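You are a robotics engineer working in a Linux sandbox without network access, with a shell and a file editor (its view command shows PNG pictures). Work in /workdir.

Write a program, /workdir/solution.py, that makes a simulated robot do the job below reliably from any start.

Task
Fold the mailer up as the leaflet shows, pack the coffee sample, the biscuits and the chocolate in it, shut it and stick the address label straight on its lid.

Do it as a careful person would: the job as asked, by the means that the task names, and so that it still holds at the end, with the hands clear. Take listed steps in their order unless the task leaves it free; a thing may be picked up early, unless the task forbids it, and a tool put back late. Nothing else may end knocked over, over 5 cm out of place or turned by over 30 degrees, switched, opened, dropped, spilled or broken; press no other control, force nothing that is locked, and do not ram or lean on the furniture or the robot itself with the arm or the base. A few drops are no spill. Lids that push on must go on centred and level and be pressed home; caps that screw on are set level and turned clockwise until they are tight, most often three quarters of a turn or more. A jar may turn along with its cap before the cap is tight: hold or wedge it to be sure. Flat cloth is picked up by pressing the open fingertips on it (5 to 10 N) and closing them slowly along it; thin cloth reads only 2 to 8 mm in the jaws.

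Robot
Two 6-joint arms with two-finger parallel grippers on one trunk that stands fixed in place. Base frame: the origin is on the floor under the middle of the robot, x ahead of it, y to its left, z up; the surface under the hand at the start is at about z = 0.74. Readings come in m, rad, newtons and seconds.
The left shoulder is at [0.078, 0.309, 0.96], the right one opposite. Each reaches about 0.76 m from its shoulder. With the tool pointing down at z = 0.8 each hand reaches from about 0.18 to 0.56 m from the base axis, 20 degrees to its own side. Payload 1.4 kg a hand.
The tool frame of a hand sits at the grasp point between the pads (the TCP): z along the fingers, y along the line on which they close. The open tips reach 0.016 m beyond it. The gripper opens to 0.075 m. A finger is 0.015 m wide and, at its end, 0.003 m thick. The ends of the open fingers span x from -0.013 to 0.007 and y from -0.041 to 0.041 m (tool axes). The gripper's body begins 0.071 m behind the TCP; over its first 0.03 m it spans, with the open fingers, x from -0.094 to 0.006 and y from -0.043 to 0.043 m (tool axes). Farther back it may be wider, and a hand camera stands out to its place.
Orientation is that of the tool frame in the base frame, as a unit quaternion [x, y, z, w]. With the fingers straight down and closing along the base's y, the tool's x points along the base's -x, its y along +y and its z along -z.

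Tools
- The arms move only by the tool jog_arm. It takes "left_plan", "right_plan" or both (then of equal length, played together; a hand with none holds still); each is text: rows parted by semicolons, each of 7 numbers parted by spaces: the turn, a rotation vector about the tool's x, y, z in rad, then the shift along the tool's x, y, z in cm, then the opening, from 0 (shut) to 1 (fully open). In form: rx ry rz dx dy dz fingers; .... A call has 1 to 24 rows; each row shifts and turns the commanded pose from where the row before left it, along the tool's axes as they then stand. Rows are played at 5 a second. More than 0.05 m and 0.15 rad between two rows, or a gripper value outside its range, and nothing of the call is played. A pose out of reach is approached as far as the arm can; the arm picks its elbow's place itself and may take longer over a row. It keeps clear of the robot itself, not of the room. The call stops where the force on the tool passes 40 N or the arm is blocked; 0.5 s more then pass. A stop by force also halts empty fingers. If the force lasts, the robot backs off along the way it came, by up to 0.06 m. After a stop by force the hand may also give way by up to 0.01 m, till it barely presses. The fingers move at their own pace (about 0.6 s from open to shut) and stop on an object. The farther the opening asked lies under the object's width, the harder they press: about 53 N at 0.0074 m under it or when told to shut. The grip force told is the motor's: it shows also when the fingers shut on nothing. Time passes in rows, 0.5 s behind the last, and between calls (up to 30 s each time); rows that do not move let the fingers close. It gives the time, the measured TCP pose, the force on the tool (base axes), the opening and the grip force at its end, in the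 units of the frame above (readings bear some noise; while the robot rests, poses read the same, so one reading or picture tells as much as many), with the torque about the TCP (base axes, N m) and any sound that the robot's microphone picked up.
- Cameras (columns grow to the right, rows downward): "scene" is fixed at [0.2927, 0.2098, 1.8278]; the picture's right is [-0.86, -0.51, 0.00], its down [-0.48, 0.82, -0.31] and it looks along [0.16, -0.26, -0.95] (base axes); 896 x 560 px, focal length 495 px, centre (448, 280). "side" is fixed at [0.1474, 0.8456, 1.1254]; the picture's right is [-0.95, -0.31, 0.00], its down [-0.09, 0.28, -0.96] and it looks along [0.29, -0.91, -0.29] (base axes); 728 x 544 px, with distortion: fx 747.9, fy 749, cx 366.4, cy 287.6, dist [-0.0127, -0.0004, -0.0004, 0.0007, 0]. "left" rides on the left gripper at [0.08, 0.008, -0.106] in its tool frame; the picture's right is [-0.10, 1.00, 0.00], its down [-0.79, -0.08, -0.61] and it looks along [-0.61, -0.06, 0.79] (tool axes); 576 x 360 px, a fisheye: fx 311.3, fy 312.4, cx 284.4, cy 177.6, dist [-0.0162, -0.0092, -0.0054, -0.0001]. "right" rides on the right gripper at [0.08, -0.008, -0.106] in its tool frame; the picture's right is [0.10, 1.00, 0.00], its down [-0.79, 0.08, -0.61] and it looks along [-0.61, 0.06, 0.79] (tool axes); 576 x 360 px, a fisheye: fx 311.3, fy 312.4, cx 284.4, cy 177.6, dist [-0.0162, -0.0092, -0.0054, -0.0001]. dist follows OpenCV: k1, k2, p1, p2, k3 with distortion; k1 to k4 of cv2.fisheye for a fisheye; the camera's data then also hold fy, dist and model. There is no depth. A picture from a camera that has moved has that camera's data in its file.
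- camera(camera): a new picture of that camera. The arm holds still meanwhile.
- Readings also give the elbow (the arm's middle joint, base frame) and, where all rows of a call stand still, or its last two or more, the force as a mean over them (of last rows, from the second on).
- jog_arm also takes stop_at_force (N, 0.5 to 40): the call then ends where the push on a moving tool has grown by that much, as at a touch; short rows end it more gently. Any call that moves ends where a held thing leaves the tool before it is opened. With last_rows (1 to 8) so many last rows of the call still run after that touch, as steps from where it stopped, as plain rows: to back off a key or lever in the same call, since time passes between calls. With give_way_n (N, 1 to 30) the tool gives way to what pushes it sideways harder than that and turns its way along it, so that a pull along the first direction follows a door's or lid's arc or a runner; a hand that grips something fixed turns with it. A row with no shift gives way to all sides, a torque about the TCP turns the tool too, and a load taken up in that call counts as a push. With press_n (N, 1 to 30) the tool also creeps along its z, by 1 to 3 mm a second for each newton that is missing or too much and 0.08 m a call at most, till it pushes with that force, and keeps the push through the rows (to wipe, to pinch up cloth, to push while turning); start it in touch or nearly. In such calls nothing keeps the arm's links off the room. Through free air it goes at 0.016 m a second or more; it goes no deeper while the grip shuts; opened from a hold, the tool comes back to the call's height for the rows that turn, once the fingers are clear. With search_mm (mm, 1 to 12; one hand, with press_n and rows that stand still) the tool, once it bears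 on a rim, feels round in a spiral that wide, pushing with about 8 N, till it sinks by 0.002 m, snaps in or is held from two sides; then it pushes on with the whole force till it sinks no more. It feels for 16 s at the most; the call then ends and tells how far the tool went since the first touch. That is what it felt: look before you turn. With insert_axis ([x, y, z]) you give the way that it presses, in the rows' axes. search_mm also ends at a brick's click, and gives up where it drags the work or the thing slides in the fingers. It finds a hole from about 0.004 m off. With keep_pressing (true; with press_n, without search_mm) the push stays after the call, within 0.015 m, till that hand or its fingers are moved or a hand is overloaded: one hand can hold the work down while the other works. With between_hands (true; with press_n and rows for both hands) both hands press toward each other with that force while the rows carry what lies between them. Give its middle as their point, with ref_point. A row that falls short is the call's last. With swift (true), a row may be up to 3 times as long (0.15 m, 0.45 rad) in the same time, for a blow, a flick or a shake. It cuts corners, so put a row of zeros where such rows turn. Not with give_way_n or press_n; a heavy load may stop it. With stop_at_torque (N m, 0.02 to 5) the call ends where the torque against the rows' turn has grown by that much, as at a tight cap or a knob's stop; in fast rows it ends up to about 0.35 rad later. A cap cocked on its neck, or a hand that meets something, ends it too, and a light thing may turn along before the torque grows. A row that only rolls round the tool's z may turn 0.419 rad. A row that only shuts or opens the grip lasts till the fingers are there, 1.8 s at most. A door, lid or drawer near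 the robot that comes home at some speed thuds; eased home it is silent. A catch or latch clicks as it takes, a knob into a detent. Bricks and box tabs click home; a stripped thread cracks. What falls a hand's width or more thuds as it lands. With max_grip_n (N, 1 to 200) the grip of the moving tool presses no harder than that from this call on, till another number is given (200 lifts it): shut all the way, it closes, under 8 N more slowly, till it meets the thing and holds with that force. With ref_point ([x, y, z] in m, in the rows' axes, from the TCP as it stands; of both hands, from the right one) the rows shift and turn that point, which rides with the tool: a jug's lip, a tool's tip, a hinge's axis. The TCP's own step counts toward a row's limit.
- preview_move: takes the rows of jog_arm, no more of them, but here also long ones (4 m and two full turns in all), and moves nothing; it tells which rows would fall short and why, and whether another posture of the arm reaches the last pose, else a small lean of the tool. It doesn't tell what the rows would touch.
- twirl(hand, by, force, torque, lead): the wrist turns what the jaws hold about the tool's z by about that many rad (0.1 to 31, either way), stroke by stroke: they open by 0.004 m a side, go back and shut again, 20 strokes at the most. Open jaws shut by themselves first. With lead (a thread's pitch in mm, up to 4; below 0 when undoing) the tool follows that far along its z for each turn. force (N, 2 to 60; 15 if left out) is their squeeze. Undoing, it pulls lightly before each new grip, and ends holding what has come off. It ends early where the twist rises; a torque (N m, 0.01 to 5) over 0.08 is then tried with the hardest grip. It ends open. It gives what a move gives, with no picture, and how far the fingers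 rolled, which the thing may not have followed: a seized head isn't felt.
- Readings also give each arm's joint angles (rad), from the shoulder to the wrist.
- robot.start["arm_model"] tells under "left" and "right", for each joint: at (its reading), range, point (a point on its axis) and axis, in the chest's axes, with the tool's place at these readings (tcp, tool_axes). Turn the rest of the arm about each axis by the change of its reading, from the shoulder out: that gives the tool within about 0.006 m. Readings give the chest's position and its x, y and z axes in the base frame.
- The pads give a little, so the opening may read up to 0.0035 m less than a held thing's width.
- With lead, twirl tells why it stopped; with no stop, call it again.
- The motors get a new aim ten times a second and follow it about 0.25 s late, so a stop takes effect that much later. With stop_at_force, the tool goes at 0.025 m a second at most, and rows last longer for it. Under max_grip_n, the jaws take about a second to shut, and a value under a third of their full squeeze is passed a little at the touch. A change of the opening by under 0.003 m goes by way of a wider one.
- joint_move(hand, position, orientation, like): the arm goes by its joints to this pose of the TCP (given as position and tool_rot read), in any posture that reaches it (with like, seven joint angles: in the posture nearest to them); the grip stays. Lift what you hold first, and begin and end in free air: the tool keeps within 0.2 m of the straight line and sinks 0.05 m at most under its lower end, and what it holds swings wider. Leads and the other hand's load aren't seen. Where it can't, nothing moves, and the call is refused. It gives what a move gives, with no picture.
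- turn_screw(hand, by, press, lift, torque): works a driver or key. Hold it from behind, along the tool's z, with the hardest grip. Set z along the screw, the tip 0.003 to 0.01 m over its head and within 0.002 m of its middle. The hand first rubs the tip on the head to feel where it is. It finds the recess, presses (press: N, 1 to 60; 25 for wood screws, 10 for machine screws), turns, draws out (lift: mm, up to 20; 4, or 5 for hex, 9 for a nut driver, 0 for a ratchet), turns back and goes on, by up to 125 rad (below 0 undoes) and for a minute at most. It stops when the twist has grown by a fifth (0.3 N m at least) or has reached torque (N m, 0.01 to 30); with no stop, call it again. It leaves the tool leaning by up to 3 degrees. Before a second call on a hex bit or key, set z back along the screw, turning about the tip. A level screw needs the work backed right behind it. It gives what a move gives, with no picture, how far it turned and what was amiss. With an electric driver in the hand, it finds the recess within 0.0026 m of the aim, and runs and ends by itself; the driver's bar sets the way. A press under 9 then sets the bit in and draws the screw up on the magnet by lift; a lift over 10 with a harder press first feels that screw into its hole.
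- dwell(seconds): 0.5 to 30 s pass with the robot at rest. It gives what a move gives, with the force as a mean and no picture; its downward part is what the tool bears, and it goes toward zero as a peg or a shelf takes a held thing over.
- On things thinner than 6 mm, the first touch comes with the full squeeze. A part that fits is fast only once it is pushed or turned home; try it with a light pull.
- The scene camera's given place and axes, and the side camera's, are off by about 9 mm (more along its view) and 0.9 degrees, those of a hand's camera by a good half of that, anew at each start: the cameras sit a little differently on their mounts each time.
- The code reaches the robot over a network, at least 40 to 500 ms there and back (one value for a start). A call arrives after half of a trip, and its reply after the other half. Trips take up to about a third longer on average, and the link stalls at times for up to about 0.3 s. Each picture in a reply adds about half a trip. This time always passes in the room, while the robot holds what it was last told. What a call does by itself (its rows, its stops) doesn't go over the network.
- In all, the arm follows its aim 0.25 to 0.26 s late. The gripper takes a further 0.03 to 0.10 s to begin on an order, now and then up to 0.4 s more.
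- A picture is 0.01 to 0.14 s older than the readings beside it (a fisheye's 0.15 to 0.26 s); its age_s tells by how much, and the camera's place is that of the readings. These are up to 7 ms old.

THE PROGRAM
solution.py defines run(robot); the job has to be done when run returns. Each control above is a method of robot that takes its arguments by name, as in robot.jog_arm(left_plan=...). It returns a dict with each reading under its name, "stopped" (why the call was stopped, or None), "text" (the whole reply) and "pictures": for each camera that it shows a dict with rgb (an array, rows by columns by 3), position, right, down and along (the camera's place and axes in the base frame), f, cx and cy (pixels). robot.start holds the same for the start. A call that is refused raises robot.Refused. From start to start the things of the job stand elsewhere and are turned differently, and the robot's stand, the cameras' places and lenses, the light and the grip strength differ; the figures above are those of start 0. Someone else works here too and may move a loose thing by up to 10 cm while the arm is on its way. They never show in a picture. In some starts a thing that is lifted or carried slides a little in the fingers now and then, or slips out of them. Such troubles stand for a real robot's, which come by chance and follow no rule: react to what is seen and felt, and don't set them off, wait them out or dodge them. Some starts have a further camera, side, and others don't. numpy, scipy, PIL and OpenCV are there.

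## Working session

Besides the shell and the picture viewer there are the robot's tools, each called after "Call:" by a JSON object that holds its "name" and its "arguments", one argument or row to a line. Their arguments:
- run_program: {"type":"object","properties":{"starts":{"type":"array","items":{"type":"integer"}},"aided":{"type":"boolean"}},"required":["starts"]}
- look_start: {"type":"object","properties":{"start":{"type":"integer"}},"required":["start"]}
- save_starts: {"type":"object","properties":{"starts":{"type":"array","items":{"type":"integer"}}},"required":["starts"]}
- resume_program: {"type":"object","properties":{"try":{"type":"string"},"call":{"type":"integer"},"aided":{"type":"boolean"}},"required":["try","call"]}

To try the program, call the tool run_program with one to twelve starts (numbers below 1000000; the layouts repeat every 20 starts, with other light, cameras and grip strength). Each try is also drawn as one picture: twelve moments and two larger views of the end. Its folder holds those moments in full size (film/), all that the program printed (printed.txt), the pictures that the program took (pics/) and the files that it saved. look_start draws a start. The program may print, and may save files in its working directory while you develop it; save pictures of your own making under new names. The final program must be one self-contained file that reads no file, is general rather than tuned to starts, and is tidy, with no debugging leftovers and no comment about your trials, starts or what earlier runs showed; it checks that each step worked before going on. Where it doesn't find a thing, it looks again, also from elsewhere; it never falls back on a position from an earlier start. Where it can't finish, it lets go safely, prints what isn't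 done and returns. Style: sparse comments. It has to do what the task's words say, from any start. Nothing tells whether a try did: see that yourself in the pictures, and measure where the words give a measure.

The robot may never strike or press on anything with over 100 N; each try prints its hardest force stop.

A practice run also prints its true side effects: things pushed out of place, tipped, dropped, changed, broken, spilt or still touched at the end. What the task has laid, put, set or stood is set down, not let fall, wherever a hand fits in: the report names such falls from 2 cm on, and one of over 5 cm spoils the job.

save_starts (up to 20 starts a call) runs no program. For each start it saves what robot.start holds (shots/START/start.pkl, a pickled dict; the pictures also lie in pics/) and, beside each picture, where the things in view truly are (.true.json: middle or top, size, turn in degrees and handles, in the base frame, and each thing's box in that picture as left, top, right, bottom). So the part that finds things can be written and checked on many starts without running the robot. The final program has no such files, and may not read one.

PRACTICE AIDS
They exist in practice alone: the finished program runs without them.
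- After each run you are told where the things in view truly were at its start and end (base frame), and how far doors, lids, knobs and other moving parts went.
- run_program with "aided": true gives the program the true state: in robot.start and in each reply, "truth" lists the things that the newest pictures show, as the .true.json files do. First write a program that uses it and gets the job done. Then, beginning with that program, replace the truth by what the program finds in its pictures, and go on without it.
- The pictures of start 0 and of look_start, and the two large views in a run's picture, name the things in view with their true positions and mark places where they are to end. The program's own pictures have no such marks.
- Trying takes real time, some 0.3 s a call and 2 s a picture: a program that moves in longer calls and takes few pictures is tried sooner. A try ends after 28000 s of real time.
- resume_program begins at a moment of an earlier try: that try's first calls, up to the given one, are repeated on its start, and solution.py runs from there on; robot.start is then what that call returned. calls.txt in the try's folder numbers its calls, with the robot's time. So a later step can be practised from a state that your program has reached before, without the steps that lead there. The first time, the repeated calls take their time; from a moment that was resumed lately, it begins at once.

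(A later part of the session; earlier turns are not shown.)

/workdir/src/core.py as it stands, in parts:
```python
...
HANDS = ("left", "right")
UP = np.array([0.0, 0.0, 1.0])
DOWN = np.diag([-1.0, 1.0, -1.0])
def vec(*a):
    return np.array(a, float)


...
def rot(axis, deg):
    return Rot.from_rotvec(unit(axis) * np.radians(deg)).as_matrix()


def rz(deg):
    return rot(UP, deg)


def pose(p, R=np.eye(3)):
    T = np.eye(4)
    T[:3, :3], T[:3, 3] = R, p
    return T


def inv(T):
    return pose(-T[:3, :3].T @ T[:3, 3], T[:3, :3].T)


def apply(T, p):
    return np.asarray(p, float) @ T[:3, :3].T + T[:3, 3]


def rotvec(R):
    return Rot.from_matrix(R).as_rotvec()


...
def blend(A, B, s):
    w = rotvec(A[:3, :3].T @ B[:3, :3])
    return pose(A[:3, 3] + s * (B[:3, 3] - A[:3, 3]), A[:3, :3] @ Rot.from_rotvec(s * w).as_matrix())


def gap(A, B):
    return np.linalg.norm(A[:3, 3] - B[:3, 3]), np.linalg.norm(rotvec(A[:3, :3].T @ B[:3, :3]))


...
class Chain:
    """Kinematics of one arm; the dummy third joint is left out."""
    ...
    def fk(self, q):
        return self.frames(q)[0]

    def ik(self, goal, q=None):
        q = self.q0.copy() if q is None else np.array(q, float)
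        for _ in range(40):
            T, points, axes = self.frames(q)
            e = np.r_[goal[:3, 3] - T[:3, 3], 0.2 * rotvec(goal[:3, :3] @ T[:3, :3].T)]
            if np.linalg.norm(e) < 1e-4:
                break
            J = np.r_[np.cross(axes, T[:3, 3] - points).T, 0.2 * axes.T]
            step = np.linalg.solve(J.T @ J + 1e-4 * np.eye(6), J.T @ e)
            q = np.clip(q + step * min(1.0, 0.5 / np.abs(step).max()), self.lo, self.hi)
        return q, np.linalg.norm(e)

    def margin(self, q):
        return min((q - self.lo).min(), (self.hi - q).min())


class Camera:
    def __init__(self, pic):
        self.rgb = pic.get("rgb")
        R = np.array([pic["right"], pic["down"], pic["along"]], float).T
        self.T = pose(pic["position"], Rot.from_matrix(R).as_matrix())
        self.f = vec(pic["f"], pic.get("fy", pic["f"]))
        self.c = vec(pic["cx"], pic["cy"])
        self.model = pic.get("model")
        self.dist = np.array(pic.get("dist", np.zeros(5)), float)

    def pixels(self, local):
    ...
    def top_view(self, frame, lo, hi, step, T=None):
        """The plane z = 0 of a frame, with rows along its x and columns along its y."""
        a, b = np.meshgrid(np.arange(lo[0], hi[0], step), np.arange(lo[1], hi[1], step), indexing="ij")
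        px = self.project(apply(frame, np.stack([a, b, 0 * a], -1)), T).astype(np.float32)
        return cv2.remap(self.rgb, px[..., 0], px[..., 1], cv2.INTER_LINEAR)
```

View /workdir/runs/002_start19/film.png

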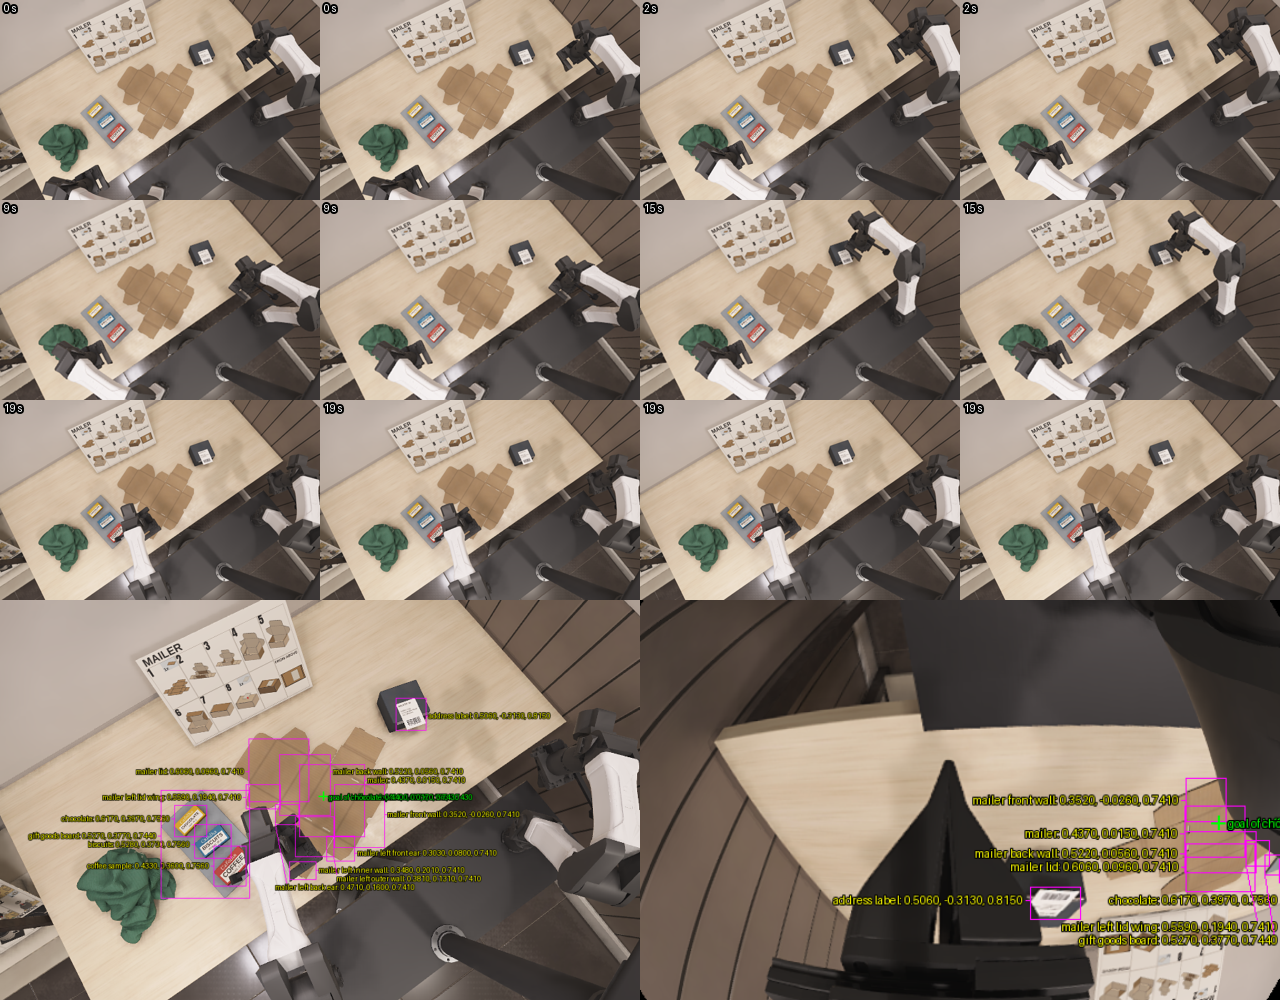

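```bash
cd /workdir; cat > src/bot0.py <<'E'
import pickle
np.set_printoptions(suppress=True,linewidth=200)
class Bot:
    def __init__(s, robot, model=None):
        s.robot=robot; s.r=robot.start; s.log=[]
        m=robot.start.get('arm_model') or pickle.load(open('/workdir/shots/19/start.pkl','rb'))['arm_model']
        s.ch={h:Chain(m[h],vec(0,0,0.96)) for h in HANDS}
        s.cmd={h:s.read(h) for h in HANDS}; s.open={h:min(1,s.r[h+'_grip_width']/0.075) for h in HANDS}
    def q(s,h): return np.delete(s.r[h+'_joint angles'],2)
    def read(s,h): return pose(s.r[h+'_position'],Rot.from_quat(s.r[h+'_tool_rot']).as_matrix())
    def go(s,goals,grip={},step=0.04,turn=0.14,quiet=False,**kw):
        goals={h:(g if isinstance(g,list) else [g]) for h,g in goals.items()}
        rows={h:[] for h in goals}; q={h:s.q(h) for h in goals}
        for j in range(len(next(iter(goals.values())))):
            n=max(1,max(int(np.ceil(max(gap(s.cmd[h],g[j])[0]/step,gap(s.cmd[h],g[j])[1]/turn))) for h,g in goals.items()))
            for h,g in goals.items():
                A=s.cmd[h];P=A; s.open[h]=grip.get(h,s.open[h])
                for i in range(n):
                    Q=blend(A,g[j],(i+1)/n);D=inv(P)@Q;P=Q
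                    q[h],e=s.ch[h].ik(Q,q[h])
                    if e>1e-3: print('IK FAIL',h,Q[:3,3],q[h].round(2),e)
                    rows[h].append(' '.join('%.5f'%x for x in [*rotvec(D[:3,:3]),*(D[:3,3]*100),s.open[h]]))
                s.cmd[h]=g[j]
        n=len(rows[h])
        for k in range(0,n,24):
            s.r=s.robot.jog_arm(**{h+'_plan':';'.join(rows[h][k:k+24]) for h in goals},**kw)
            if s.r['stopped']: break
        for h in goals:
            T=s.read(h)
            if not quiet or s.r['stopped']: print(h[0],s.cmd[h][:3,3].round(4),'err',((T[:3,3]-s.cmd[h][:3,3])*1e3).round(1),np.degrees(rotvec(T[:3,:3]@s.cmd[h][:3,:3].T)).round(1),'F',s.r[h+'_force'],'w',s.r[h+'_grip_width'],s.r['stopped'] or '')
            if s.r['stopped']: s.cmd[h]=T
    def pic(s,c):
        r=s.robot.camera(camera=c); r['read']={k:v for k,v in s.r.items() if k!='pictures'}; s.log.append(r); return r
    def save(s): pickle.dump(s.log,open('log.pkl','wb'))
E
cat > src/x0.py <<'E'
def run(robot):
    b=Bot(robot)
    b.go({'left':pose((0.3,0.45,1.0),DOWN),'right':pose((0.3,-0.45,1.0),DOWN)})
    r=b.pic('scene')
    for x,y,z,a in [(0.25,-0.05,0.98,25),(0.35,0.0,0.95,25),(0.45,0.05,0.92,25),(0.4,-0.14,0.85,25),(0.3,-0.05,0.85,25),(0.3,0.1,0.85,25),(0.45,0.05,0.85,25),(0.53,0.08,0.85,25),(0.45,-0.0,0.85,90),(0.45,-0.0,0.85,-40)]:
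        b.go({'right':pose((x,y,z),rz(a)@DOWN)})
        b.pic('right')
    b.go({'right':pose((0.35,-0.0,0.9),DOWN),'left':pose((0.33,0.16,0.86),rz(-90)@rot((0,1,0),-40)@DOWN)},grip={'right':0})
    b.pic('left');b.pic('right');b.pic('side');b.pic('scene')
    b.go({'right':pose((0.35,-0.0,0.9),rz(80)@DOWN)},grip={'right':0})
    b.pic('left')
    b.go({'right':pose((0.35,-0.0,0.9),rz(80)@DOWN)},grip={'right':1})
    b.go({'right':pose((0.35,-0.0,0.9),rz(80)@DOWN)},grip={'right':1})
    b.pic('left')
    b.go({'left':pose((0.3,0.45,1.0),DOWN)})
    for ax in range(3):
      for d in [1]*6+[-1]*6:
        b.go({'right':pose(np.eye(3)[ax]*0.002*d)@b.cmd['right']})
    b.save()
E
cat src/core.py src/bot0.py src/x0.py > solution.py
```

```text
(no output)
```

Call:
{"name": "run_program", "arguments": {
  "starts": [19]
}}

```text
start 19: the program ran to its end; ended at 72 s after 69 calls; force stops 0; side effects: none; picture: runs/003_start19/film.png
truly, at the start (base frame, m): mailer middle [0.437, 0.015, 0.741], turned -65.0 degrees; coffee sample middle [0.433, 0.36, 0.756], turned -76.0 degrees; mailer inside top [0.44, 0.017, 0.743], turned -65.0 degrees; biscuits middle [0.528, 0.373, 0.756], turned -85.0 degrees; chocolate middle [0.617, 0.397, 0.756], turned -77.0 degrees; address label middle [0.506, -0.313, 0.815], turned -104.0 degrees; label feeder middle [0.545, -0.323, 0.777], turned -104.0 degrees; mailer right front ear middle [0.403, -0.13, 0.741], turned to -0.0 degrees (shut 90.0, open 0.0); mailer right inner wall middle [0.526, -0.171, 0.741], turned to 0.0 degrees (shut 90.0, open 0.0); mailer right wall top middle [0.509, -0.137, 0.741], turned to 0.0 degrees (shut 90.0, open 0.0); mailer left inner wall middle [0.348, 0.201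, 0.741], turned to 0.0 degrees (shut 90.0, open 0.0); green t-shirt middle [0.553, 0.633, 0.784]; gift goods board middle [0.527, 0.377, 0.744], turned -80.0 degrees; mailer right outer wall middle [0.492, -0.102, 0.741], turned to -0.0 degrees (shut 90.0, open 0.0); mailer front wall middle [0.352, -0.026, 0.741], turned to 0.0 degrees (shut 90.0, open 0.0); mailer left wall top middle [0.365, 0.166, 0.741], turned to 0.0 degrees (shut 90.0, open 0.0)
truly, at the end (base frame, m): mailer middle [0.437, 0.015, 0.741], turned -65.0 degrees; coffee sample middle [0.433, 0.36, 0.756], turned -76.0 degrees; mailer inside top [0.44, 0.017, 0.743], turned -65.0 degrees; biscuits middle [0.528, 0.373, 0.756], turned -85.0 degrees; chocolate middle [0.617, 0.397, 0.756], turned -77.0 degrees; address label middle [0.506, -0.313, 0.815], turned -104.0 degrees; mailer front wall middle [0.352, -0.026, 0.741], turned to 0.0 degrees (shut 90.0, open 0.0); mailer left front ear middle [0.303, 0.08, 0.741], turned to -0.0 degrees (shut 90.0, open 0.0); mailer right front ear middle [0.403, -0.13, 0.741], turned to -0.0 degrees (shut 90.0, open 0.0); mailer left outer wall middle [0.381, 0.131, 0.741], turned to -0.0 degrees (shut 90.0, open 0.0); mailer left wall top middle [0.365, 0.166, 0.741], turned to 0.0 degrees (shut 90.0, open 0.0); mailer left inner wall middle [0.348, 0.201, 0.741], turned to 0.0 degrees (shut 90.0, open 0.0); mailer right outer wall middle [0.492, -0.102, 0.741], turned to -0.0 degrees (shut 90.0, open 0.0); gift goods board middle [0.527, 0.377, 0.744], turned -80.0 degrees; mailer right wall top middle [0.509, -0.137, 0.741], turned to 0.0 degrees (shut 90.0, open 0.0); mailer back wall middle [0.522, 0.056, 0.741], turned to -0.0 degrees (shut 90.0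, open 0.0)
truly, parts that move: mailer right front ear turns from 90 (shut) to 0 (open) degrees: -0 at the start, -0 to -0 on the way, -0 at the end; mailer right inner wall turns from 90 (shut) to 0 (open) degrees: 0 at the start, 0 to 0 on the way, 0 at the end; mailer right wall top turns from 90 (shut) to 0 (open) degrees: 0 at the start, 0 to 0 on the way, 0 at the end; mailer left inner wall turns from 90 (shut) to 0 (open) degrees: 0 at the start, 0 to 0 on the way, 0 at the end; mailer right outer wall turns from 90 (shut) to 0 (open) degrees: -0 at the start, -0 to -0 on the way, -0 at the end; mailer front wall turns from 90 (shut) to 0 (open) degrees: 0 at the start, 0 to 0 on the way, 0 at the end; mailer left wall top turns from 90 (shut) to 0 (open) degrees: 0 at the start, 0 to 0 on the way, 0 at the end; mailer left outer wall turns from 90 (shut) to 0 (open) degrees: -0 at the start, -0 to -0 on the way, -0 at the end
 [ 0.7 -0.3  0.1] F [2.1, 1.2, 0.8] w 0.0752 
r [0.352 0.    0.9  ] err [-124.7  -58.7   26.7] [ 0.5 -0.2  0.1] F [2.7, 2.7, 0.6] w 0.0752 
r [0.35 0.   0.9 ] err [-126.   -59.7   24.8] [ 0.1 -0.1  0. ] F [1.9, 2.7, 1.4] w 0.0752 
r [0.35  0.002 0.9  ] err [-127.1  -61.    25. ] [ 0.1 -0.1  0. ] F [1.6, 1.5, 0.4] w 0.0752 
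r [0.35  0.004 0.9  ] err [-127.6  -62.7   25. ] [ 0.1 -0.1  0. ] F [-0.7, -1.3, -1.9] w 0.0752 
r [0.35  0.006 0.9  ] err [-126.9  -62.8   26.3] [ 0.4 -0.1  0. ] F [-1.6, -4.7, -2.1] w 0.0752 
r [0.35  0.008 0.9  ] err [-127.9  -63.2   26.9] [ 0.5 -0.2  0. ] F [-1.6, -4.6, -1.3] w 0.0752 
r [0.35 0.01 0.9 ] err [-126.9  -63.    26.8] [ 0.5 -0.3  0. ] F [-1.5, -4.0, -2.3] w 0.0752 
r [0.35  0.012 0.9  ] err [-127.2  -62.5   27.1] [ 0.7 -0.3  0. ] F [-2.4, -3.9, -1.0] w 0.0752 
r [0.35 0.01 0.9 ] err [-127.1  -60.5   27.1] [ 0.7 -0.3  0. ] F [-0.3, -3.4, -1.7] w 0.0752 
r [0.35  0.008 0.9  ] err [-126.8  -58.7   27.1] [ 0.7 -0.3  0. ] F [0.4, -0.5, -0.4] w 0.0752 
r [0.35  0.006 0.9  ] err [-126.6  -57.    27.2] [ 0.7 -0.3 -0.1] F [1.6, 2.8, 1.5] w 0.0752 
r [0.35  0.004 0.9  ] err [-127.3  -58.    25.1] [ 0.3 -0.  -0.2] F [2.2, 4.4, 0.9] w 0.0752 
r [0.35  0.002 0.9  ] err [-127.6  -57.    25.4] [ 0.2 -0.  -0.2] F [1.6, 4.2, 0.4] w 0.0752 
r [0.35 0.   0.9 ] err [-128.4  -57.7   25.7] [ 0.2 -0.  -0.2] F [1.7, 3.6, 0.8] w 0.0752 
r [0.35  0.    0.902] err [-128.5  -57.8   23.8] [ 0.2 -0.  -0.2] F [0.7, 2.9, 0.2] w 0.0752 
r [0.35  0.    0.904] err [-129.1  -58.8   22.2] [ 0.1  0.1 -0.2] F [0.2, 1.4, -2.0] w 0.0752 
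r [0.35  0.    0.906] err [-129.6  -59.9   20.4] [-0.3  0.2 -0.2] F [0.0, 1.2, -0.8] w 0.0752 
r [0.35  0.    0.908] err [-129.5  -61.1   19.7] [-0.3  0.2 -0.2] F [-1.1, 0.1, -1.3] w 0.0752 
r [0.35 0.   0.91] err [-129.4  -60.8   18.9] [-0.4  0.3 -0.2] F [-1.0, -0.2, -2.1] w 0.0752 
r [0.35  0.    0.912] err [-129.3  -60.7   20. ] [-0.4  0.3 -0.2] F [-0.4, 0.1, -2.3] w 0.0752 
r [0.35 0.   0.91] err [-129.   -60.7   22.4] [-0.1  0.2 -0.2] F [-1.5, 0.6, -0.9] w 0.0752 
r [0.35  0.    0.908] err [-129.3  -60.5   24.4] [-0.1  0.2 -0.2] F [1.9, 2.4, 0.9] w 0.0752 
r [0.35  0.    0.906] err [-128.7  -59.5   26.1] [ 0.2 -0.  -0.1] F [1.3, 2.0, 0.5] w 0.0752 
r [0.35  0.    0.904] err [-128.6  -59.5   26.5] [ 0.2 -0.  -0.1] F [1.2, 2.3, 1.4] w 0.0752 
r [0.35  0.    0.902] err [-128.4  -59.1   27.2] [ 0.3 -0.  -0.1] F [0.7, 2.4, 1.4] w 0.0752 
r [0.35 0.   0.9 ] err [-128.8  -59.9   27.4] [ 0.2 -0.  -0.1] F [1.6, 2.4, 2.0] w 0.0752
```

```bash
cd /workdir; d=$(ls -d runs/* | tail -1); cat $d/printed.txt
```

```text
l [0.3  0.45 1.  ] err [-3.8 -0.6 -0.1] [0.3 0.  0. ] F [-5.8, -2.7, -3.9] w 0.0753 
r [ 0.3  -0.45  1.  ] err [-2.2  0.9 -1.4] [-0.5 -0.1 -0.1] F [-6.1, 2.6, -4.0] w 0.0749 
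r [ 0.25 -0.05  0.98] err [ 0.4 -0.6  4.5] [ 0.5 -0.1  0.1] F [-4.3, -5.5, -3.4] w 0.0749 
r [0.35 0.   0.95] err [-1.8  0.8  6.9] [ 0.5 -0.3 -0.3] F [-7.0, -6.4, -2.9] w 0.0749 
IK FAIL right [0.38333333 0.01666667 0.94      ] [0.75 1.17 0.14 1.54 1.57 0.31] 0.053306095509844414
IK FAIL right [0.41666667 0.03333333 0.93      ] [0.73 1.22 0.14 1.54 1.57 0.29] 0.03513016375460456
IK FAIL right [0.45 0.05 0.92] [0.71 1.25 0.14 1.54 1.57 0.27] 0.051885486512028185
r [0.45 0.05 0.92] err [-97.7 -47.7  32. ] [ 0.4 -0.1 -0.3] F [-8.3, -7.2, -3.2] w 0.0749 
IK FAIL right [0.44166667 0.01833333 0.90833333] [0.67 1.31 0.03 1.54 1.57 0.24] 0.03328537174086586
IK FAIL right [ 0.43333333 -0.01333333  0.89666667] [0.64 1.26 0.16 1.54 1.57 0.2 ] 0.009779593386585411
IK FAIL right [ 0.425 -0.045  0.885] [0.59 2.06 0.03 1.54 1.57 0.15] 0.34160660605909265
IK FAIL right [ 0.41666667 -0.07666667  0.87333333] [0.55 2.06 0.03 1.54 1.57 0.11] 0.3243305589036621
IK FAIL right [ 0.40833333 -0.10833333  0.86166667] [0.5  2.06 0.03 1.54 1.57 0.06] 0.30865929980466655
IK FAIL right [ 0.4  -0.14  0.85] [0.44 2.06 0.03 1.54 1.57 0.  ] 0.2946158436850016
r [ 0.4  -0.14  0.85] err [-97.  -47.6  25.9] [-0.2  0.4 -0.3] F [4.9, 2.9, 0.1] w 0.0749 
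r [ 0.3  -0.05  0.85] err [-92.6 -49.1  26.1] [-0.2  0.4  0.1] F [2.0, 2.2, 0.9] w 0.0749 
r [0.3  0.1  0.85] err [-96.4 -49.6  30.1] [ 0.6  0.1 -0. ] F [-3.1, -7.3, -1.2] w 0.0749 
IK FAIL right [0.375 0.075 0.85 ] [0.84 1.22 0.44 1.47 1.57 0.4 ] 0.027329107227017483
IK FAIL right [0.4125 0.0625 0.85  ] [0.77 1.18 0.53 1.36 1.57 0.34] 0.031186128845576627
IK FAIL right [0.45 0.05 0.85] [0.71 1.19 0.53 1.32 1.57 0.27] 0.03318451053083241
r [0.45 0.05 0.85] err [-97.8 -47.3  31.4] [ 0.4 -0.  -0.3] F [-6.8, -7.5, -2.0] w 0.0749 
IK FAIL right [0.47666667 0.06       0.85      ] [0.69 1.41 0.1  1.54 1.57 0.26] 0.06068780651782911
IK FAIL right [0.50333333 0.07       0.85      ] [0.68 1.42 0.1  1.54 1.57 0.24] 0.08585257417436735
IK FAIL right [0.53 0.08 0.85] [0.66 1.42 0.1  1.53 1.57 0.23] 0.11135811082162175
r [0.53 0.08 0.85] err [-133.   -63.    27.3] [-0.6  0.9 -0.4] F [-2.4, -2.8, -0.1] w 0.0749 
IK FAIL right [0.52111111 0.07111111 0.85      ] [0.67 1.21 0.53 1.28 1.57 0.11] 0.09147450353494206
IK FAIL right [0.51222222 0.06222222 0.85      ] [ 0.68  1.2   0.53  1.29  1.57 -0.01] 0.07950718154260336
IK FAIL right [0.50333333 0.05333333 0.85      ] [ 0.68  1.2   0.53  1.29  1.57 -0.13] 0.06718661251135087
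IK FAIL right [0.49444444 0.04444444 0.85      ] [ 0.69  1.2   0.53  1.3   1.57 -0.25] 0.054824553591756156
IK FAIL right [0.48555556 0.03555556 0.85      ] [ 0.7   1.19  0.53  1.31  1.57 -0.37] 0.04312562353979853
IK FAIL right [0.47666667 0.02666667 0.85      ] [ 0.7   1.19  0.53  1.32  1.57 -0.49] 0.03377738839892035
IK FAIL right [0.46777778 0.01777778 0.85      ] [ 0.71  1.18  0.53  1.35  1.57 -0.61] 0.030181002180200624
IK FAIL right [0.45888889 0.00888889 0.85      ] [ 0.72  1.14  0.59  1.37  1.57 -0.73] 0.02135261076420011
IK FAIL right [0.45 0.   0.85] [ 0.72  1.3   0.28  1.54  1.57 -0.85] 0.008993671933204274
r [ 0.45 -0.    0.85] err [-129.6  -62.5   21.8] [-0.6  0.8 -0.8] F [2.7, 2.4, -1.4] w 0.0749 
IK FAIL right [0.45 0.   0.85] [ 0.72  1.31  0.25  1.54  1.57 -0.72] 0.011405614069312392
IK FAIL right [0.45 0.   0.85] [ 0.71  1.24  0.39  1.5   1.57 -0.6 ] 0.026267808444465225
IK FAIL right [0.45 0.   0.85] [ 0.7   1.21  0.46  1.46  1.57 -0.48] 0.026993461701881036
IK FAIL right [0.45 0.   0.85] [ 0.69  1.18  0.52  1.42  1.57 -0.35] 0.02477066382600908
IK FAIL right [0.45 0.   0.85] [ 0.68  1.16  0.56  1.4   1.57 -0.23] 0.02293139026357044
IK FAIL right [0.45 0.   0.85] [ 0.67  1.15  0.58  1.38  1.57 -0.11] 0.02196953457490316
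IK FAIL right [0.45 0.   0.85] [0.65 1.15 0.59 1.38 1.57 0.02] 0.02173054190900259
IK FAIL right [0.45 0.   0.85] [0.64 1.15 0.58 1.39 1.57 0.14] 0.022186300087619147
IK FAIL right [0.45 0.   0.85] [0.63 1.17 0.55 1.4  1.57 0.26] 0.023407283733325398
IK FAIL right [0.45 0.   0.85] [0.62 1.19 0.5  1.43 1.57 0.39] 0.025502470736771834
IK FAIL right [0.45 0.   0.85] [0.61 1.22 0.44 1.47 1.57 0.51] 0.02732726500539942
IK FAIL right [0.45 0.   0.85] [0.6  1.26 0.36 1.51 1.57 0.63] 0.02457229170935896
IK FAIL right [0.45 0.   0.85] [0.59 1.31 0.25 1.54 1.57 0.76] 0.011734564647665906
r [ 0.45 -0.    0.85] err [-128.5  -59.1   24.7] [-0.2  0.3  0.6] F [4.8, 3.1, -0.2] w 0.0749 
r [ 0.35 -0.    0.9 ] err [-124.   -58.8   24.2] [ 0.3  0.  -0.5] F [0.9, 0.9, -1.0] w 0.0 
l [0.33 0.16 0.86] err [2.8 3.5 3.8] [ 0.6 -0.5  1.1] F [-0.1, 1.2, 2.1] w 0.0753 
r [ 0.35 -0.    0.9 ] err [-126.2  -59.9   27.5] [ 0.6 -0.2 -0.7] F [0.8, 0.8, 1.8] w 0.0 
r [ 0.35 -0.    0.9 ] err [-126.3  -60.    27.5] [ 0.5 -0.2 -0.7] F [1.5, 1.5, 1.2] w 0.0752 
r [ 0.35 -0.    0.9 ] err [-126.3  -60.    27.4] [ 0.5 -0.2 -0.7] F [2.7, 1.6, 1.0] w 0.0752 
l [0.3  0.45 1.  ] err [-1.  -3.4 -0.1] [-0.2 -0.2 -1.1] F [-4.9, -3.8, -3.4] w 0.0753 
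r [0.352 0.    0.9  ] err [-128.4  -60.1   27.3] [ 0.5 -0.2 -0.7] F [0.3, 0.2, 0.9] w 0.0752 
r [0.354 0.    0.9  ] err [-129.5  -60.6   27.4] [ 0.5 -0.2 -0.6] F [-1.1, 0.6, 0.1] w 0.0752 
r [0.356 0.    0.9  ] err [-130.4  -61.2   27.2] [ 0.5 -0.2 -0.2] F [-2.6, -2.0, -0.6] w 0.0752 
r [0.358 0.    0.9  ] err [-130.3  -61.    27.5] [ 0.5 -0.3 -0.2] F [-4.8, -4.5, -2.5] w 0.0752 
r [0.36 0.   0.9 ] err [-129.1  -60.2   27.7] [ 0.7 -0.3 -0.2] F [-3.1, -1.4, 0.7] w 0.0752 
r [0.362 0.    0.9  ] err [-128.8  -60.4   27.6] [ 0.7 -0.3 -0.2] F [-2.3, -3.3, -1.6] w 0.0752 
r [0.36 0.   0.9 ] err [-127.3  -59.9   27.6] [ 0.6 -0.4 -0.1] F [-0.8, -0.9, 0.4] w 0.0752 
r [0.358 0.    0.9  ] err [-125.9  -59.5   27.6] [ 0.6 -0.4  0. ] F [0.5, -0.2, 0.8] w 0.0752 
r [0.356 0.    0.9  ] err [-124.5  -59.3   27.7] [ 0.6 -0.4  0. ] F [0.3, 0.8, -0.5] w 0.0752 
r [0.354 0.    0.9  ] err [-125.1  -58.    27.6] [ 0.7 -0.3  0.1] F [2.1, 1.2, 0.8] w 0.0752 
r [0.352 0.    0.9  ] err [-124.7  -58.7   26.7] [ 0.5 -0.2  0.1] F [2.7, 2.7, 0.6] w 0.0752 
r [0.35 0.   0.9 ] err [-126.   -59.7   24.8] [ 0.1 -0.1  0. ] F [1.9, 2.7, 1.4] w 0.0752 
r [0.35  0.002 0.9  ] err [-127.1  -61.    25. ] [ 0.1 -0.1  0. ] F [1.6, 1.5, 0.4] w 0.0752 
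r [0.35  0.004 0.9  ] err [-127.6  -62.7   25. ] [ 0.1 -0.1  0. ] F [-0.7, -1.3, -1.9] w 0.0752 
r [0.35  0.006 0.9  ] err [-126.9  -62.8   26.3] [ 0.4 -0.1  0. ] F [-1.6, -4.7, -2.1] w 0.0752 
r [0.35  0.008 0.9  ] err [-127.9  -63.2   26.9] [ 0.5 -0.2  0. ] F [-1.6, -4.6, -1.3] w 0.0752 
r [0.35 0.01 0.9 ] err [-126.9  -63.    26.8] [ 0.5 -0.3  0. ] F [-1.5, -4.0, -2.3] w 0.0752 
r [0.35  0.012 0.9  ] err [-127.2  -62.5   27.1] [ 0.7 -0.3  0. ] F [-2.4, -3.9, -1.0] w 0.0752 
r [0.35 0.01 0.9 ] err [-127.1  -60.5   27.1] [ 0.7 -0.3  0. ] F [-0.3, -3.4, -1.7] w 0.0752 
r [0.35  0.008 0.9  ] err [-126.8  -58.7   27.1] [ 0.7 -0.3  0. ] F [0.4, -0.5, -0.4] w 0.0752 
r [0.35  0.006 0.9  ] err [-126.6  -57.    27.2] [ 0.7 -0.3 -0.1] F [1.6, 2.8, 1.5] w 0.0752 
r [0.35  0.004 0.9  ] err [-127.3  -58.    25.1] [ 0.3 -0.  -0.2] F [2.2, 4.4, 0.9] w 0.0752 
r [0.35  0.002 0.9  ] err [-127.6  -57.    25.4] [ 0.2 -0.  -0.2] F [1.6, 4.2, 0.4] w 0.0752 
r [0.35 0.   0.9 ] err [-128.4  -57.7   25.7] [ 0.2 -0.  -0.2] F [1.7, 3.6, 0.8] w 0.0752 
r [0.35  0.    0.902] err [-128.5  -57.8   23.8] [ 0.2 -0.  -0.2] F [0.7, 2.9, 0.2] w 0.0752 
r [0.35  0.    0.904] err [-129.1  -58.8   22.2] [ 0.1  0.1 -0.2] F [0.2, 1.4, -2.0] w 0.0752 
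r [0.35  0.    0.906] err [-129.6  -59.9   20.4] [-0.3  0.2 -0.2] F [0.0, 1.2, -0.8] w 0.0752 
r [0.35  0.    0.908] err [-129.5  -61.1   19.7] [-0.3  0.2 -0.2] F [-1.1, 0.1, -1.3] w 0.0752 
r [0.35 0.   0.91] err [-129.4  -60.8   18.9] [-0.4  0.3 -0.2] F [-1.0, -0.2, -2.1] w 0.0752 
r [0.35  0.    0.912] err [-129.3  -60.7   20. ] [-0.4  0.3 -0.2] F [-0.4, 0.1, -2.3] w 0.0752 
r [0.35 0.   0.91] err [-129.   -60.7   22.4] [-0.1  0.2 -0.2] F [-1.5, 0.6, -0.9] w 0.0752 
r [0.35  0.    0.908] err [-129.3  -60.5   24.4] [-0.1  0.2 -0.2] F [1.9, 2.4, 0.9] w 0.0752 
r [0.35  0.    0.906] err [-128.7  -59.5   26.1] [ 0.2 -0.  -0.1] F [1.3, 2.0, 0.5] w 0.0752 
r [0.35  0.    0.904] err [-128.6  -59.5   26.5] [ 0.2 -0.  -0.1] F [1.2, 2.3, 1.4] w 0.0752 
r [0.35  0.    0.902] err [-128.4  -59.1   27.2] [ 0.3 -0.  -0.1] F [0.7, 2.4, 1.4] w 0.0752 
r [0.35 0.   0.9 ] err [-128.8  -59.9   27.4] [ 0.2 -0.  -0.1] F [1.6, 2.4, 2.0] w 0.0752 
```

```bash
cd /workdir; cat > mont.py <<'E'
import sys,glob
from PIL import Image, ImageDraw
def mont(files,cols,w,out,crop=None):
    ims=[Image.open(f).convert('RGB') for f in files]
    if crop: ims=[i.crop(crop) for i in ims]
    h=int(w*ims[0].size[1]/ims[0].size[0])
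    M=Image.new('RGB',(cols*w,-(-len(ims)//cols)*h))
    for k,(i,f) in enumerate(zip(ims,files)):
        i=i.resize((w,h),Image.LANCZOS); ImageDraw.Draw(i).text((3,3),f.split('/')[-1][:-4],fill=(255,255,0)); M.paste(i,((k%cols)*w,(k//cols)*h))
    M.save(out)
if __name__=='__main__':
    # mont.py run cols width pattern...
    d=sorted(glob.glob('runs/*'))[-1] if sys.argv[1]=='-' else glob.glob('runs/%03d_*'%int(sys.argv[1]))[0]
    crop=None; fs=[]
    for p in sys.argv[4:]:
        if p.startswith('crop='): crop=tuple(map(int,p[5:].split(',')))
        else: fs+=sorted(glob.glob(d+'/pics/'+p+'.png'))
    mont(fs,int(sys.argv[2]),int(sys.argv[3]),'tmp/m.png',crop); print(d,len(fs))
E
python3 mont.py - 4 480 '*right' '0[1-9]*left'
```

```text
runs/003_start19 15
```

View /workdir/tmp/m.png

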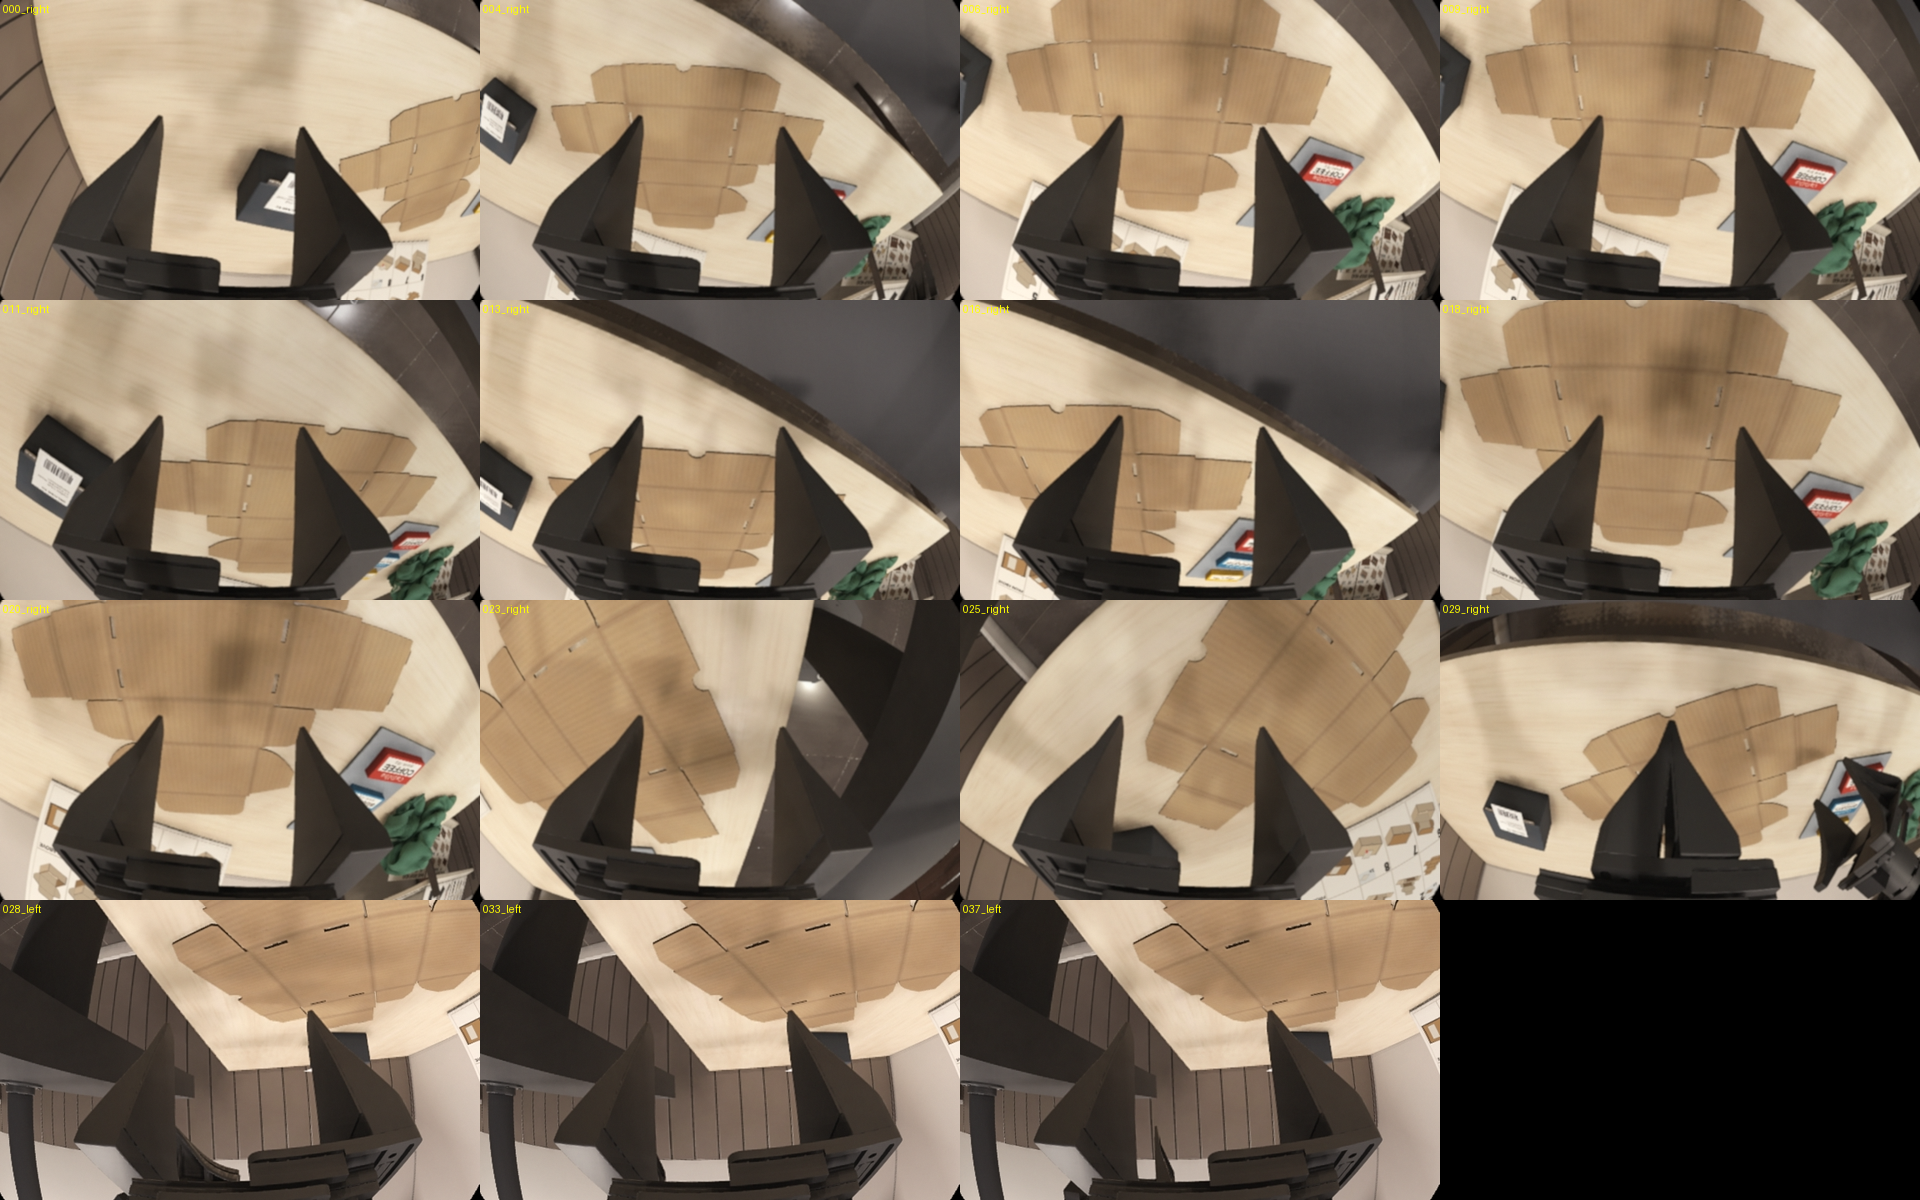

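```bash
cd /workdir; cat > tmp/a.py <<'E'
import sys;sys.path.insert(0,'src')
from core import *
import pickle
from PIL import Image
L=pickle.load(open('runs/003_start19/log.pkl','rb'))
F=pose((0.437,0.015,0.743),rz(25))
ims=[]
for k in [0,2,7]:
    c=Camera(next(iter(L[k]['pictures'].values())))
    im=c.top_view(F,(-0.16,-0.27),(0.34,0.27),0.00085)
    for a in np.arange(-0.15,0.34,0.05): 
      for b in np.arange(-0.25,0.27,0.05): cv2.circle(im,(int((b+0.27)/0.00085),int((a+0.16)/0.00085)),1,(0,0,255),-1)
    ims.append(im)
Image.fromarray(np.hstack(ims)).save('tmp/m.png')
E
python3 tmp/a.py
```

```text
(no output)
```

View /workdir/tmp/m.png

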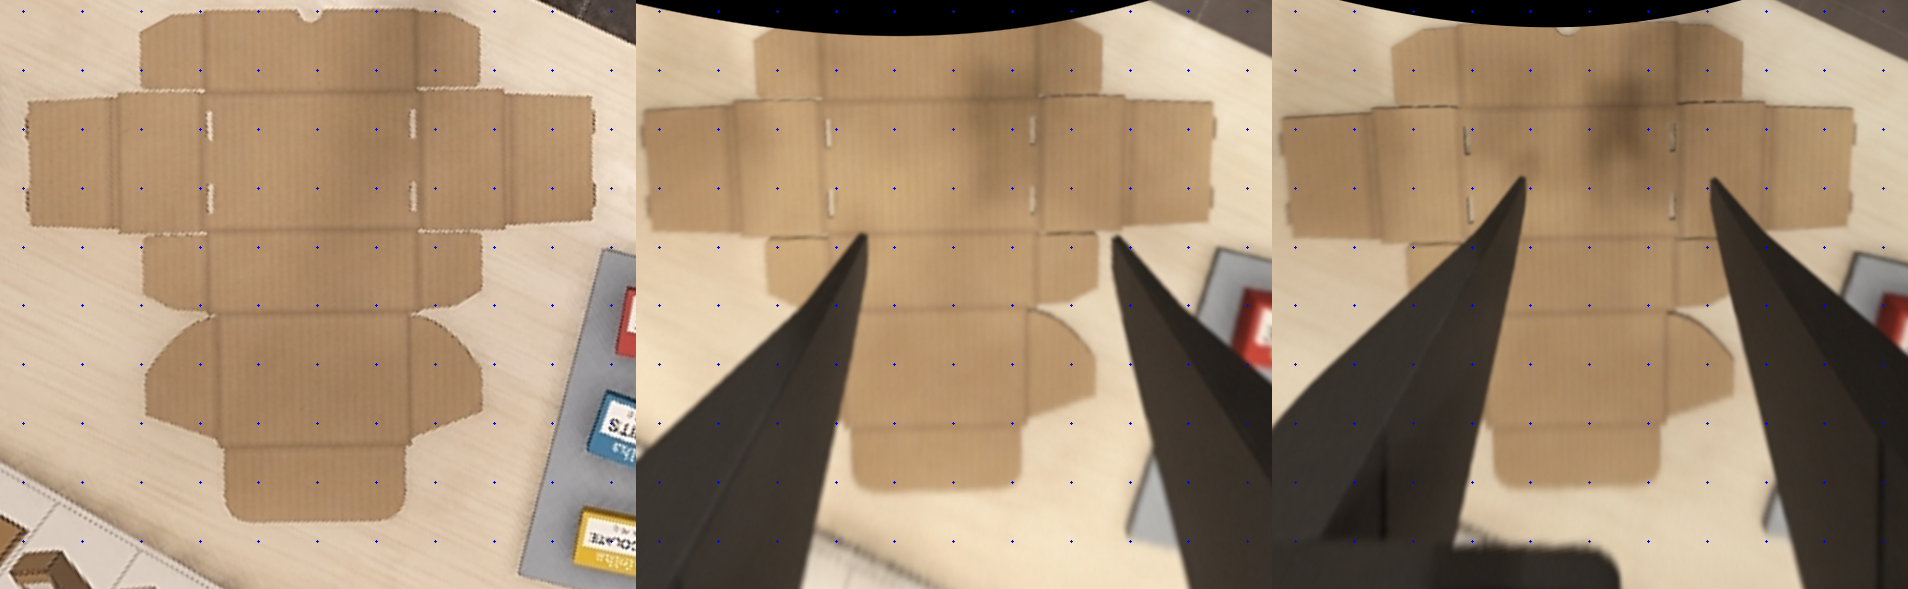

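```bash
cd /workdir; python3 - <<'E'
s=open('src/core.py').read()
a=s.index('    def ik(self'); b=s.index('    def margin')
s=s[:a]+'''    def ik(self, goal):
        """Joint angles for a tool pose (elbow up) and how far, in rad, they stay inside their limits."""
        R = goal[:3, :3]
        w = goal[:3, 3] - R @ vec(0.044, 0, 0.1665) - vec(*self.point[0, :2], self.point[1, 2])
        yaw = np.arctan2(w[1], w[0])
        out, across = vec(np.cos(yaw), np.sin(yaw), 0), vec(-np.sin(yaw), np.cos(yaw), 0)
        pitch = np.arctan2(-R[2, 2], R[:, 2] @ out)
        link = out * np.cos(pitch) - UP * np.sin(pitch)
        r, h = (w - 0.074 * link) @ out - 0.02, w[2] - 0.074 * link[2]
        upper, fore, span = 0.264, 0.2522, np.hypot(r, h)
        bend = np.arccos(np.clip((span ** 2 - upper ** 2 - fore ** 2) / (2 * upper * fore), -1, 1))
        q2 = np.arctan2(r, h) - np.arctan2(fore * np.sin(bend), upper + fore * np.cos(bend))
        q3 = bend + 0.24
        back = np.cross(link, across)
        roll = np.arctan2(np.cross(-back, R[:, 0]) @ R[:, 2], -back @ R[:, 0])
        side = self.axis[0, 2]
        q = vec(side * yaw, q2, q3, pitch + np.pi / 2 - q2 - q3, np.pi / 2 - side * np.arcsin(R[:, 2] @ across), side * roll)
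        return q, min((q - self.lo).min(), (self.hi - q).min(), (upper + fore - 0.008 - span) * 10)
'''+s[s.index('\n\nclass Camera'):]
open('src/core.py','w').write(s)
E
cat > tmp/a.py <<'E'
import sys;sys.path.insert(0,'src')
from core import *
import pickle
np.set_printoptions(suppress=True,linewidth=200,precision=3)
m=pickle.load(open('shots/19/start.pkl','rb'))['arm_model']
rng=np.random.default_rng(0)
for h in HANDS:
    c=Chain(m[h],vec(0,0,.96))
    for i in range(4):
        q=c.q0+rng.uniform(-.5,.5,6)*(i>0); print(h,q,c.ik(c.fk(q))[0]-q)
E
python3 tmp/a.py
```

```text
left [-0.804  0.077  1.651  1.411  1.58  -0.801] [-0.     0.    -0.001  0.001 -0.    -0.   ]
left [-0.697  0.307  1.695  1.846  1.896 -1.299] [ 0.     0.001 -0.001  0.001 -0.     0.   ]
left [-0.446 -0.389  1.881  1.087  1.943 -0.76 ] [ 0.    -0.    -0.001  0.001  0.     0.   ]
left [-1.004  0.     1.18   1.035  1.751 -0.654] [ 0.    -0.    -0.001  0.001 -0.     0.   ]
right [-0.363  0.114  1.803  1.221  1.582 -0.357] [-0.     0.    -0.001  0.001 -0.    -0.   ]
right [-0.175  0.003  1.439  1.442  1.607 -0.547] [-0.     0.    -0.001  0.001 -0.    -0.   ]
right [-0.377  0.503  2.237  1.079  1.653 -0.536] [ 0.    -0.    -0.001  0.001 -0.    -0.   ]
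right [-0.269 -0.048  1.695  1.611  1.309 -0.234] [-0.     0.    -0.001  0.001 -0.    -0.   ]
```

```bash
cd /workdir; cat > src/x0.py <<'E'
def tool(az,tilt=0,roll=0): return rz(az)@rot((0,1,0),-tilt)@DOWN@rz(roll)
def run(robot):
    b=Bot(robot)
    m=[t for t in robot.start['truth'] if t['name']=='mailer'][0] if any(t['name']=='mailer' for t in robot.start['truth']) else None
    print(m)
    c=vec(*m['centre'])
    b.go({'left':pose((0.3,0.45,1.0),DOWN),'right':pose((0.3,-0.45,1.0),DOWN)})
    b.pic('scene')
    rng=np.random.default_rng(1)
    for h,sg in (('left',1),('right',-1)):
        n=0
        while n<22:
            p=c+vec(rng.uniform(-.06,.15),rng.uniform(-.15,.15),rng.uniform(.09,.17))
            az=np.degrees(np.arctan2(p[1]-sg*.3,p[0]-.06))
            T=pose(p,tool(az+rng.uniform(-40,40),rng.uniform(0,45),rng.uniform(-70,70)))
            if min(b.ch[h].ik(blend(b.cmd[h],T,s))[1] for s in np.linspace(0.1,1,10))<0.08: continue
            cam=apply(T,(0.08,0,-0.106)); d=T[:3,:3]@vec(-0.4,0,0.92); hit=cam+d*(0.743-cam[2])/d[2]
            if np.linalg.norm(hit-c-vec(.05,0,0))>0.12 or cam[0]<0.22 or cam[2]<0.88: continue
            b.go({h:T},grip={h:n%2}); b.pic(h); n+=1
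        b.go({h:[pose((0.3,sg*0.15,0.92),DOWN),pose((0.3,sg*0.45,1.0),DOWN)]})
    b.save()
    print('\n'*3)
E
cat src/core.py src/bot0.py src/x0.py > solution.py
```

```text
(no output)
```

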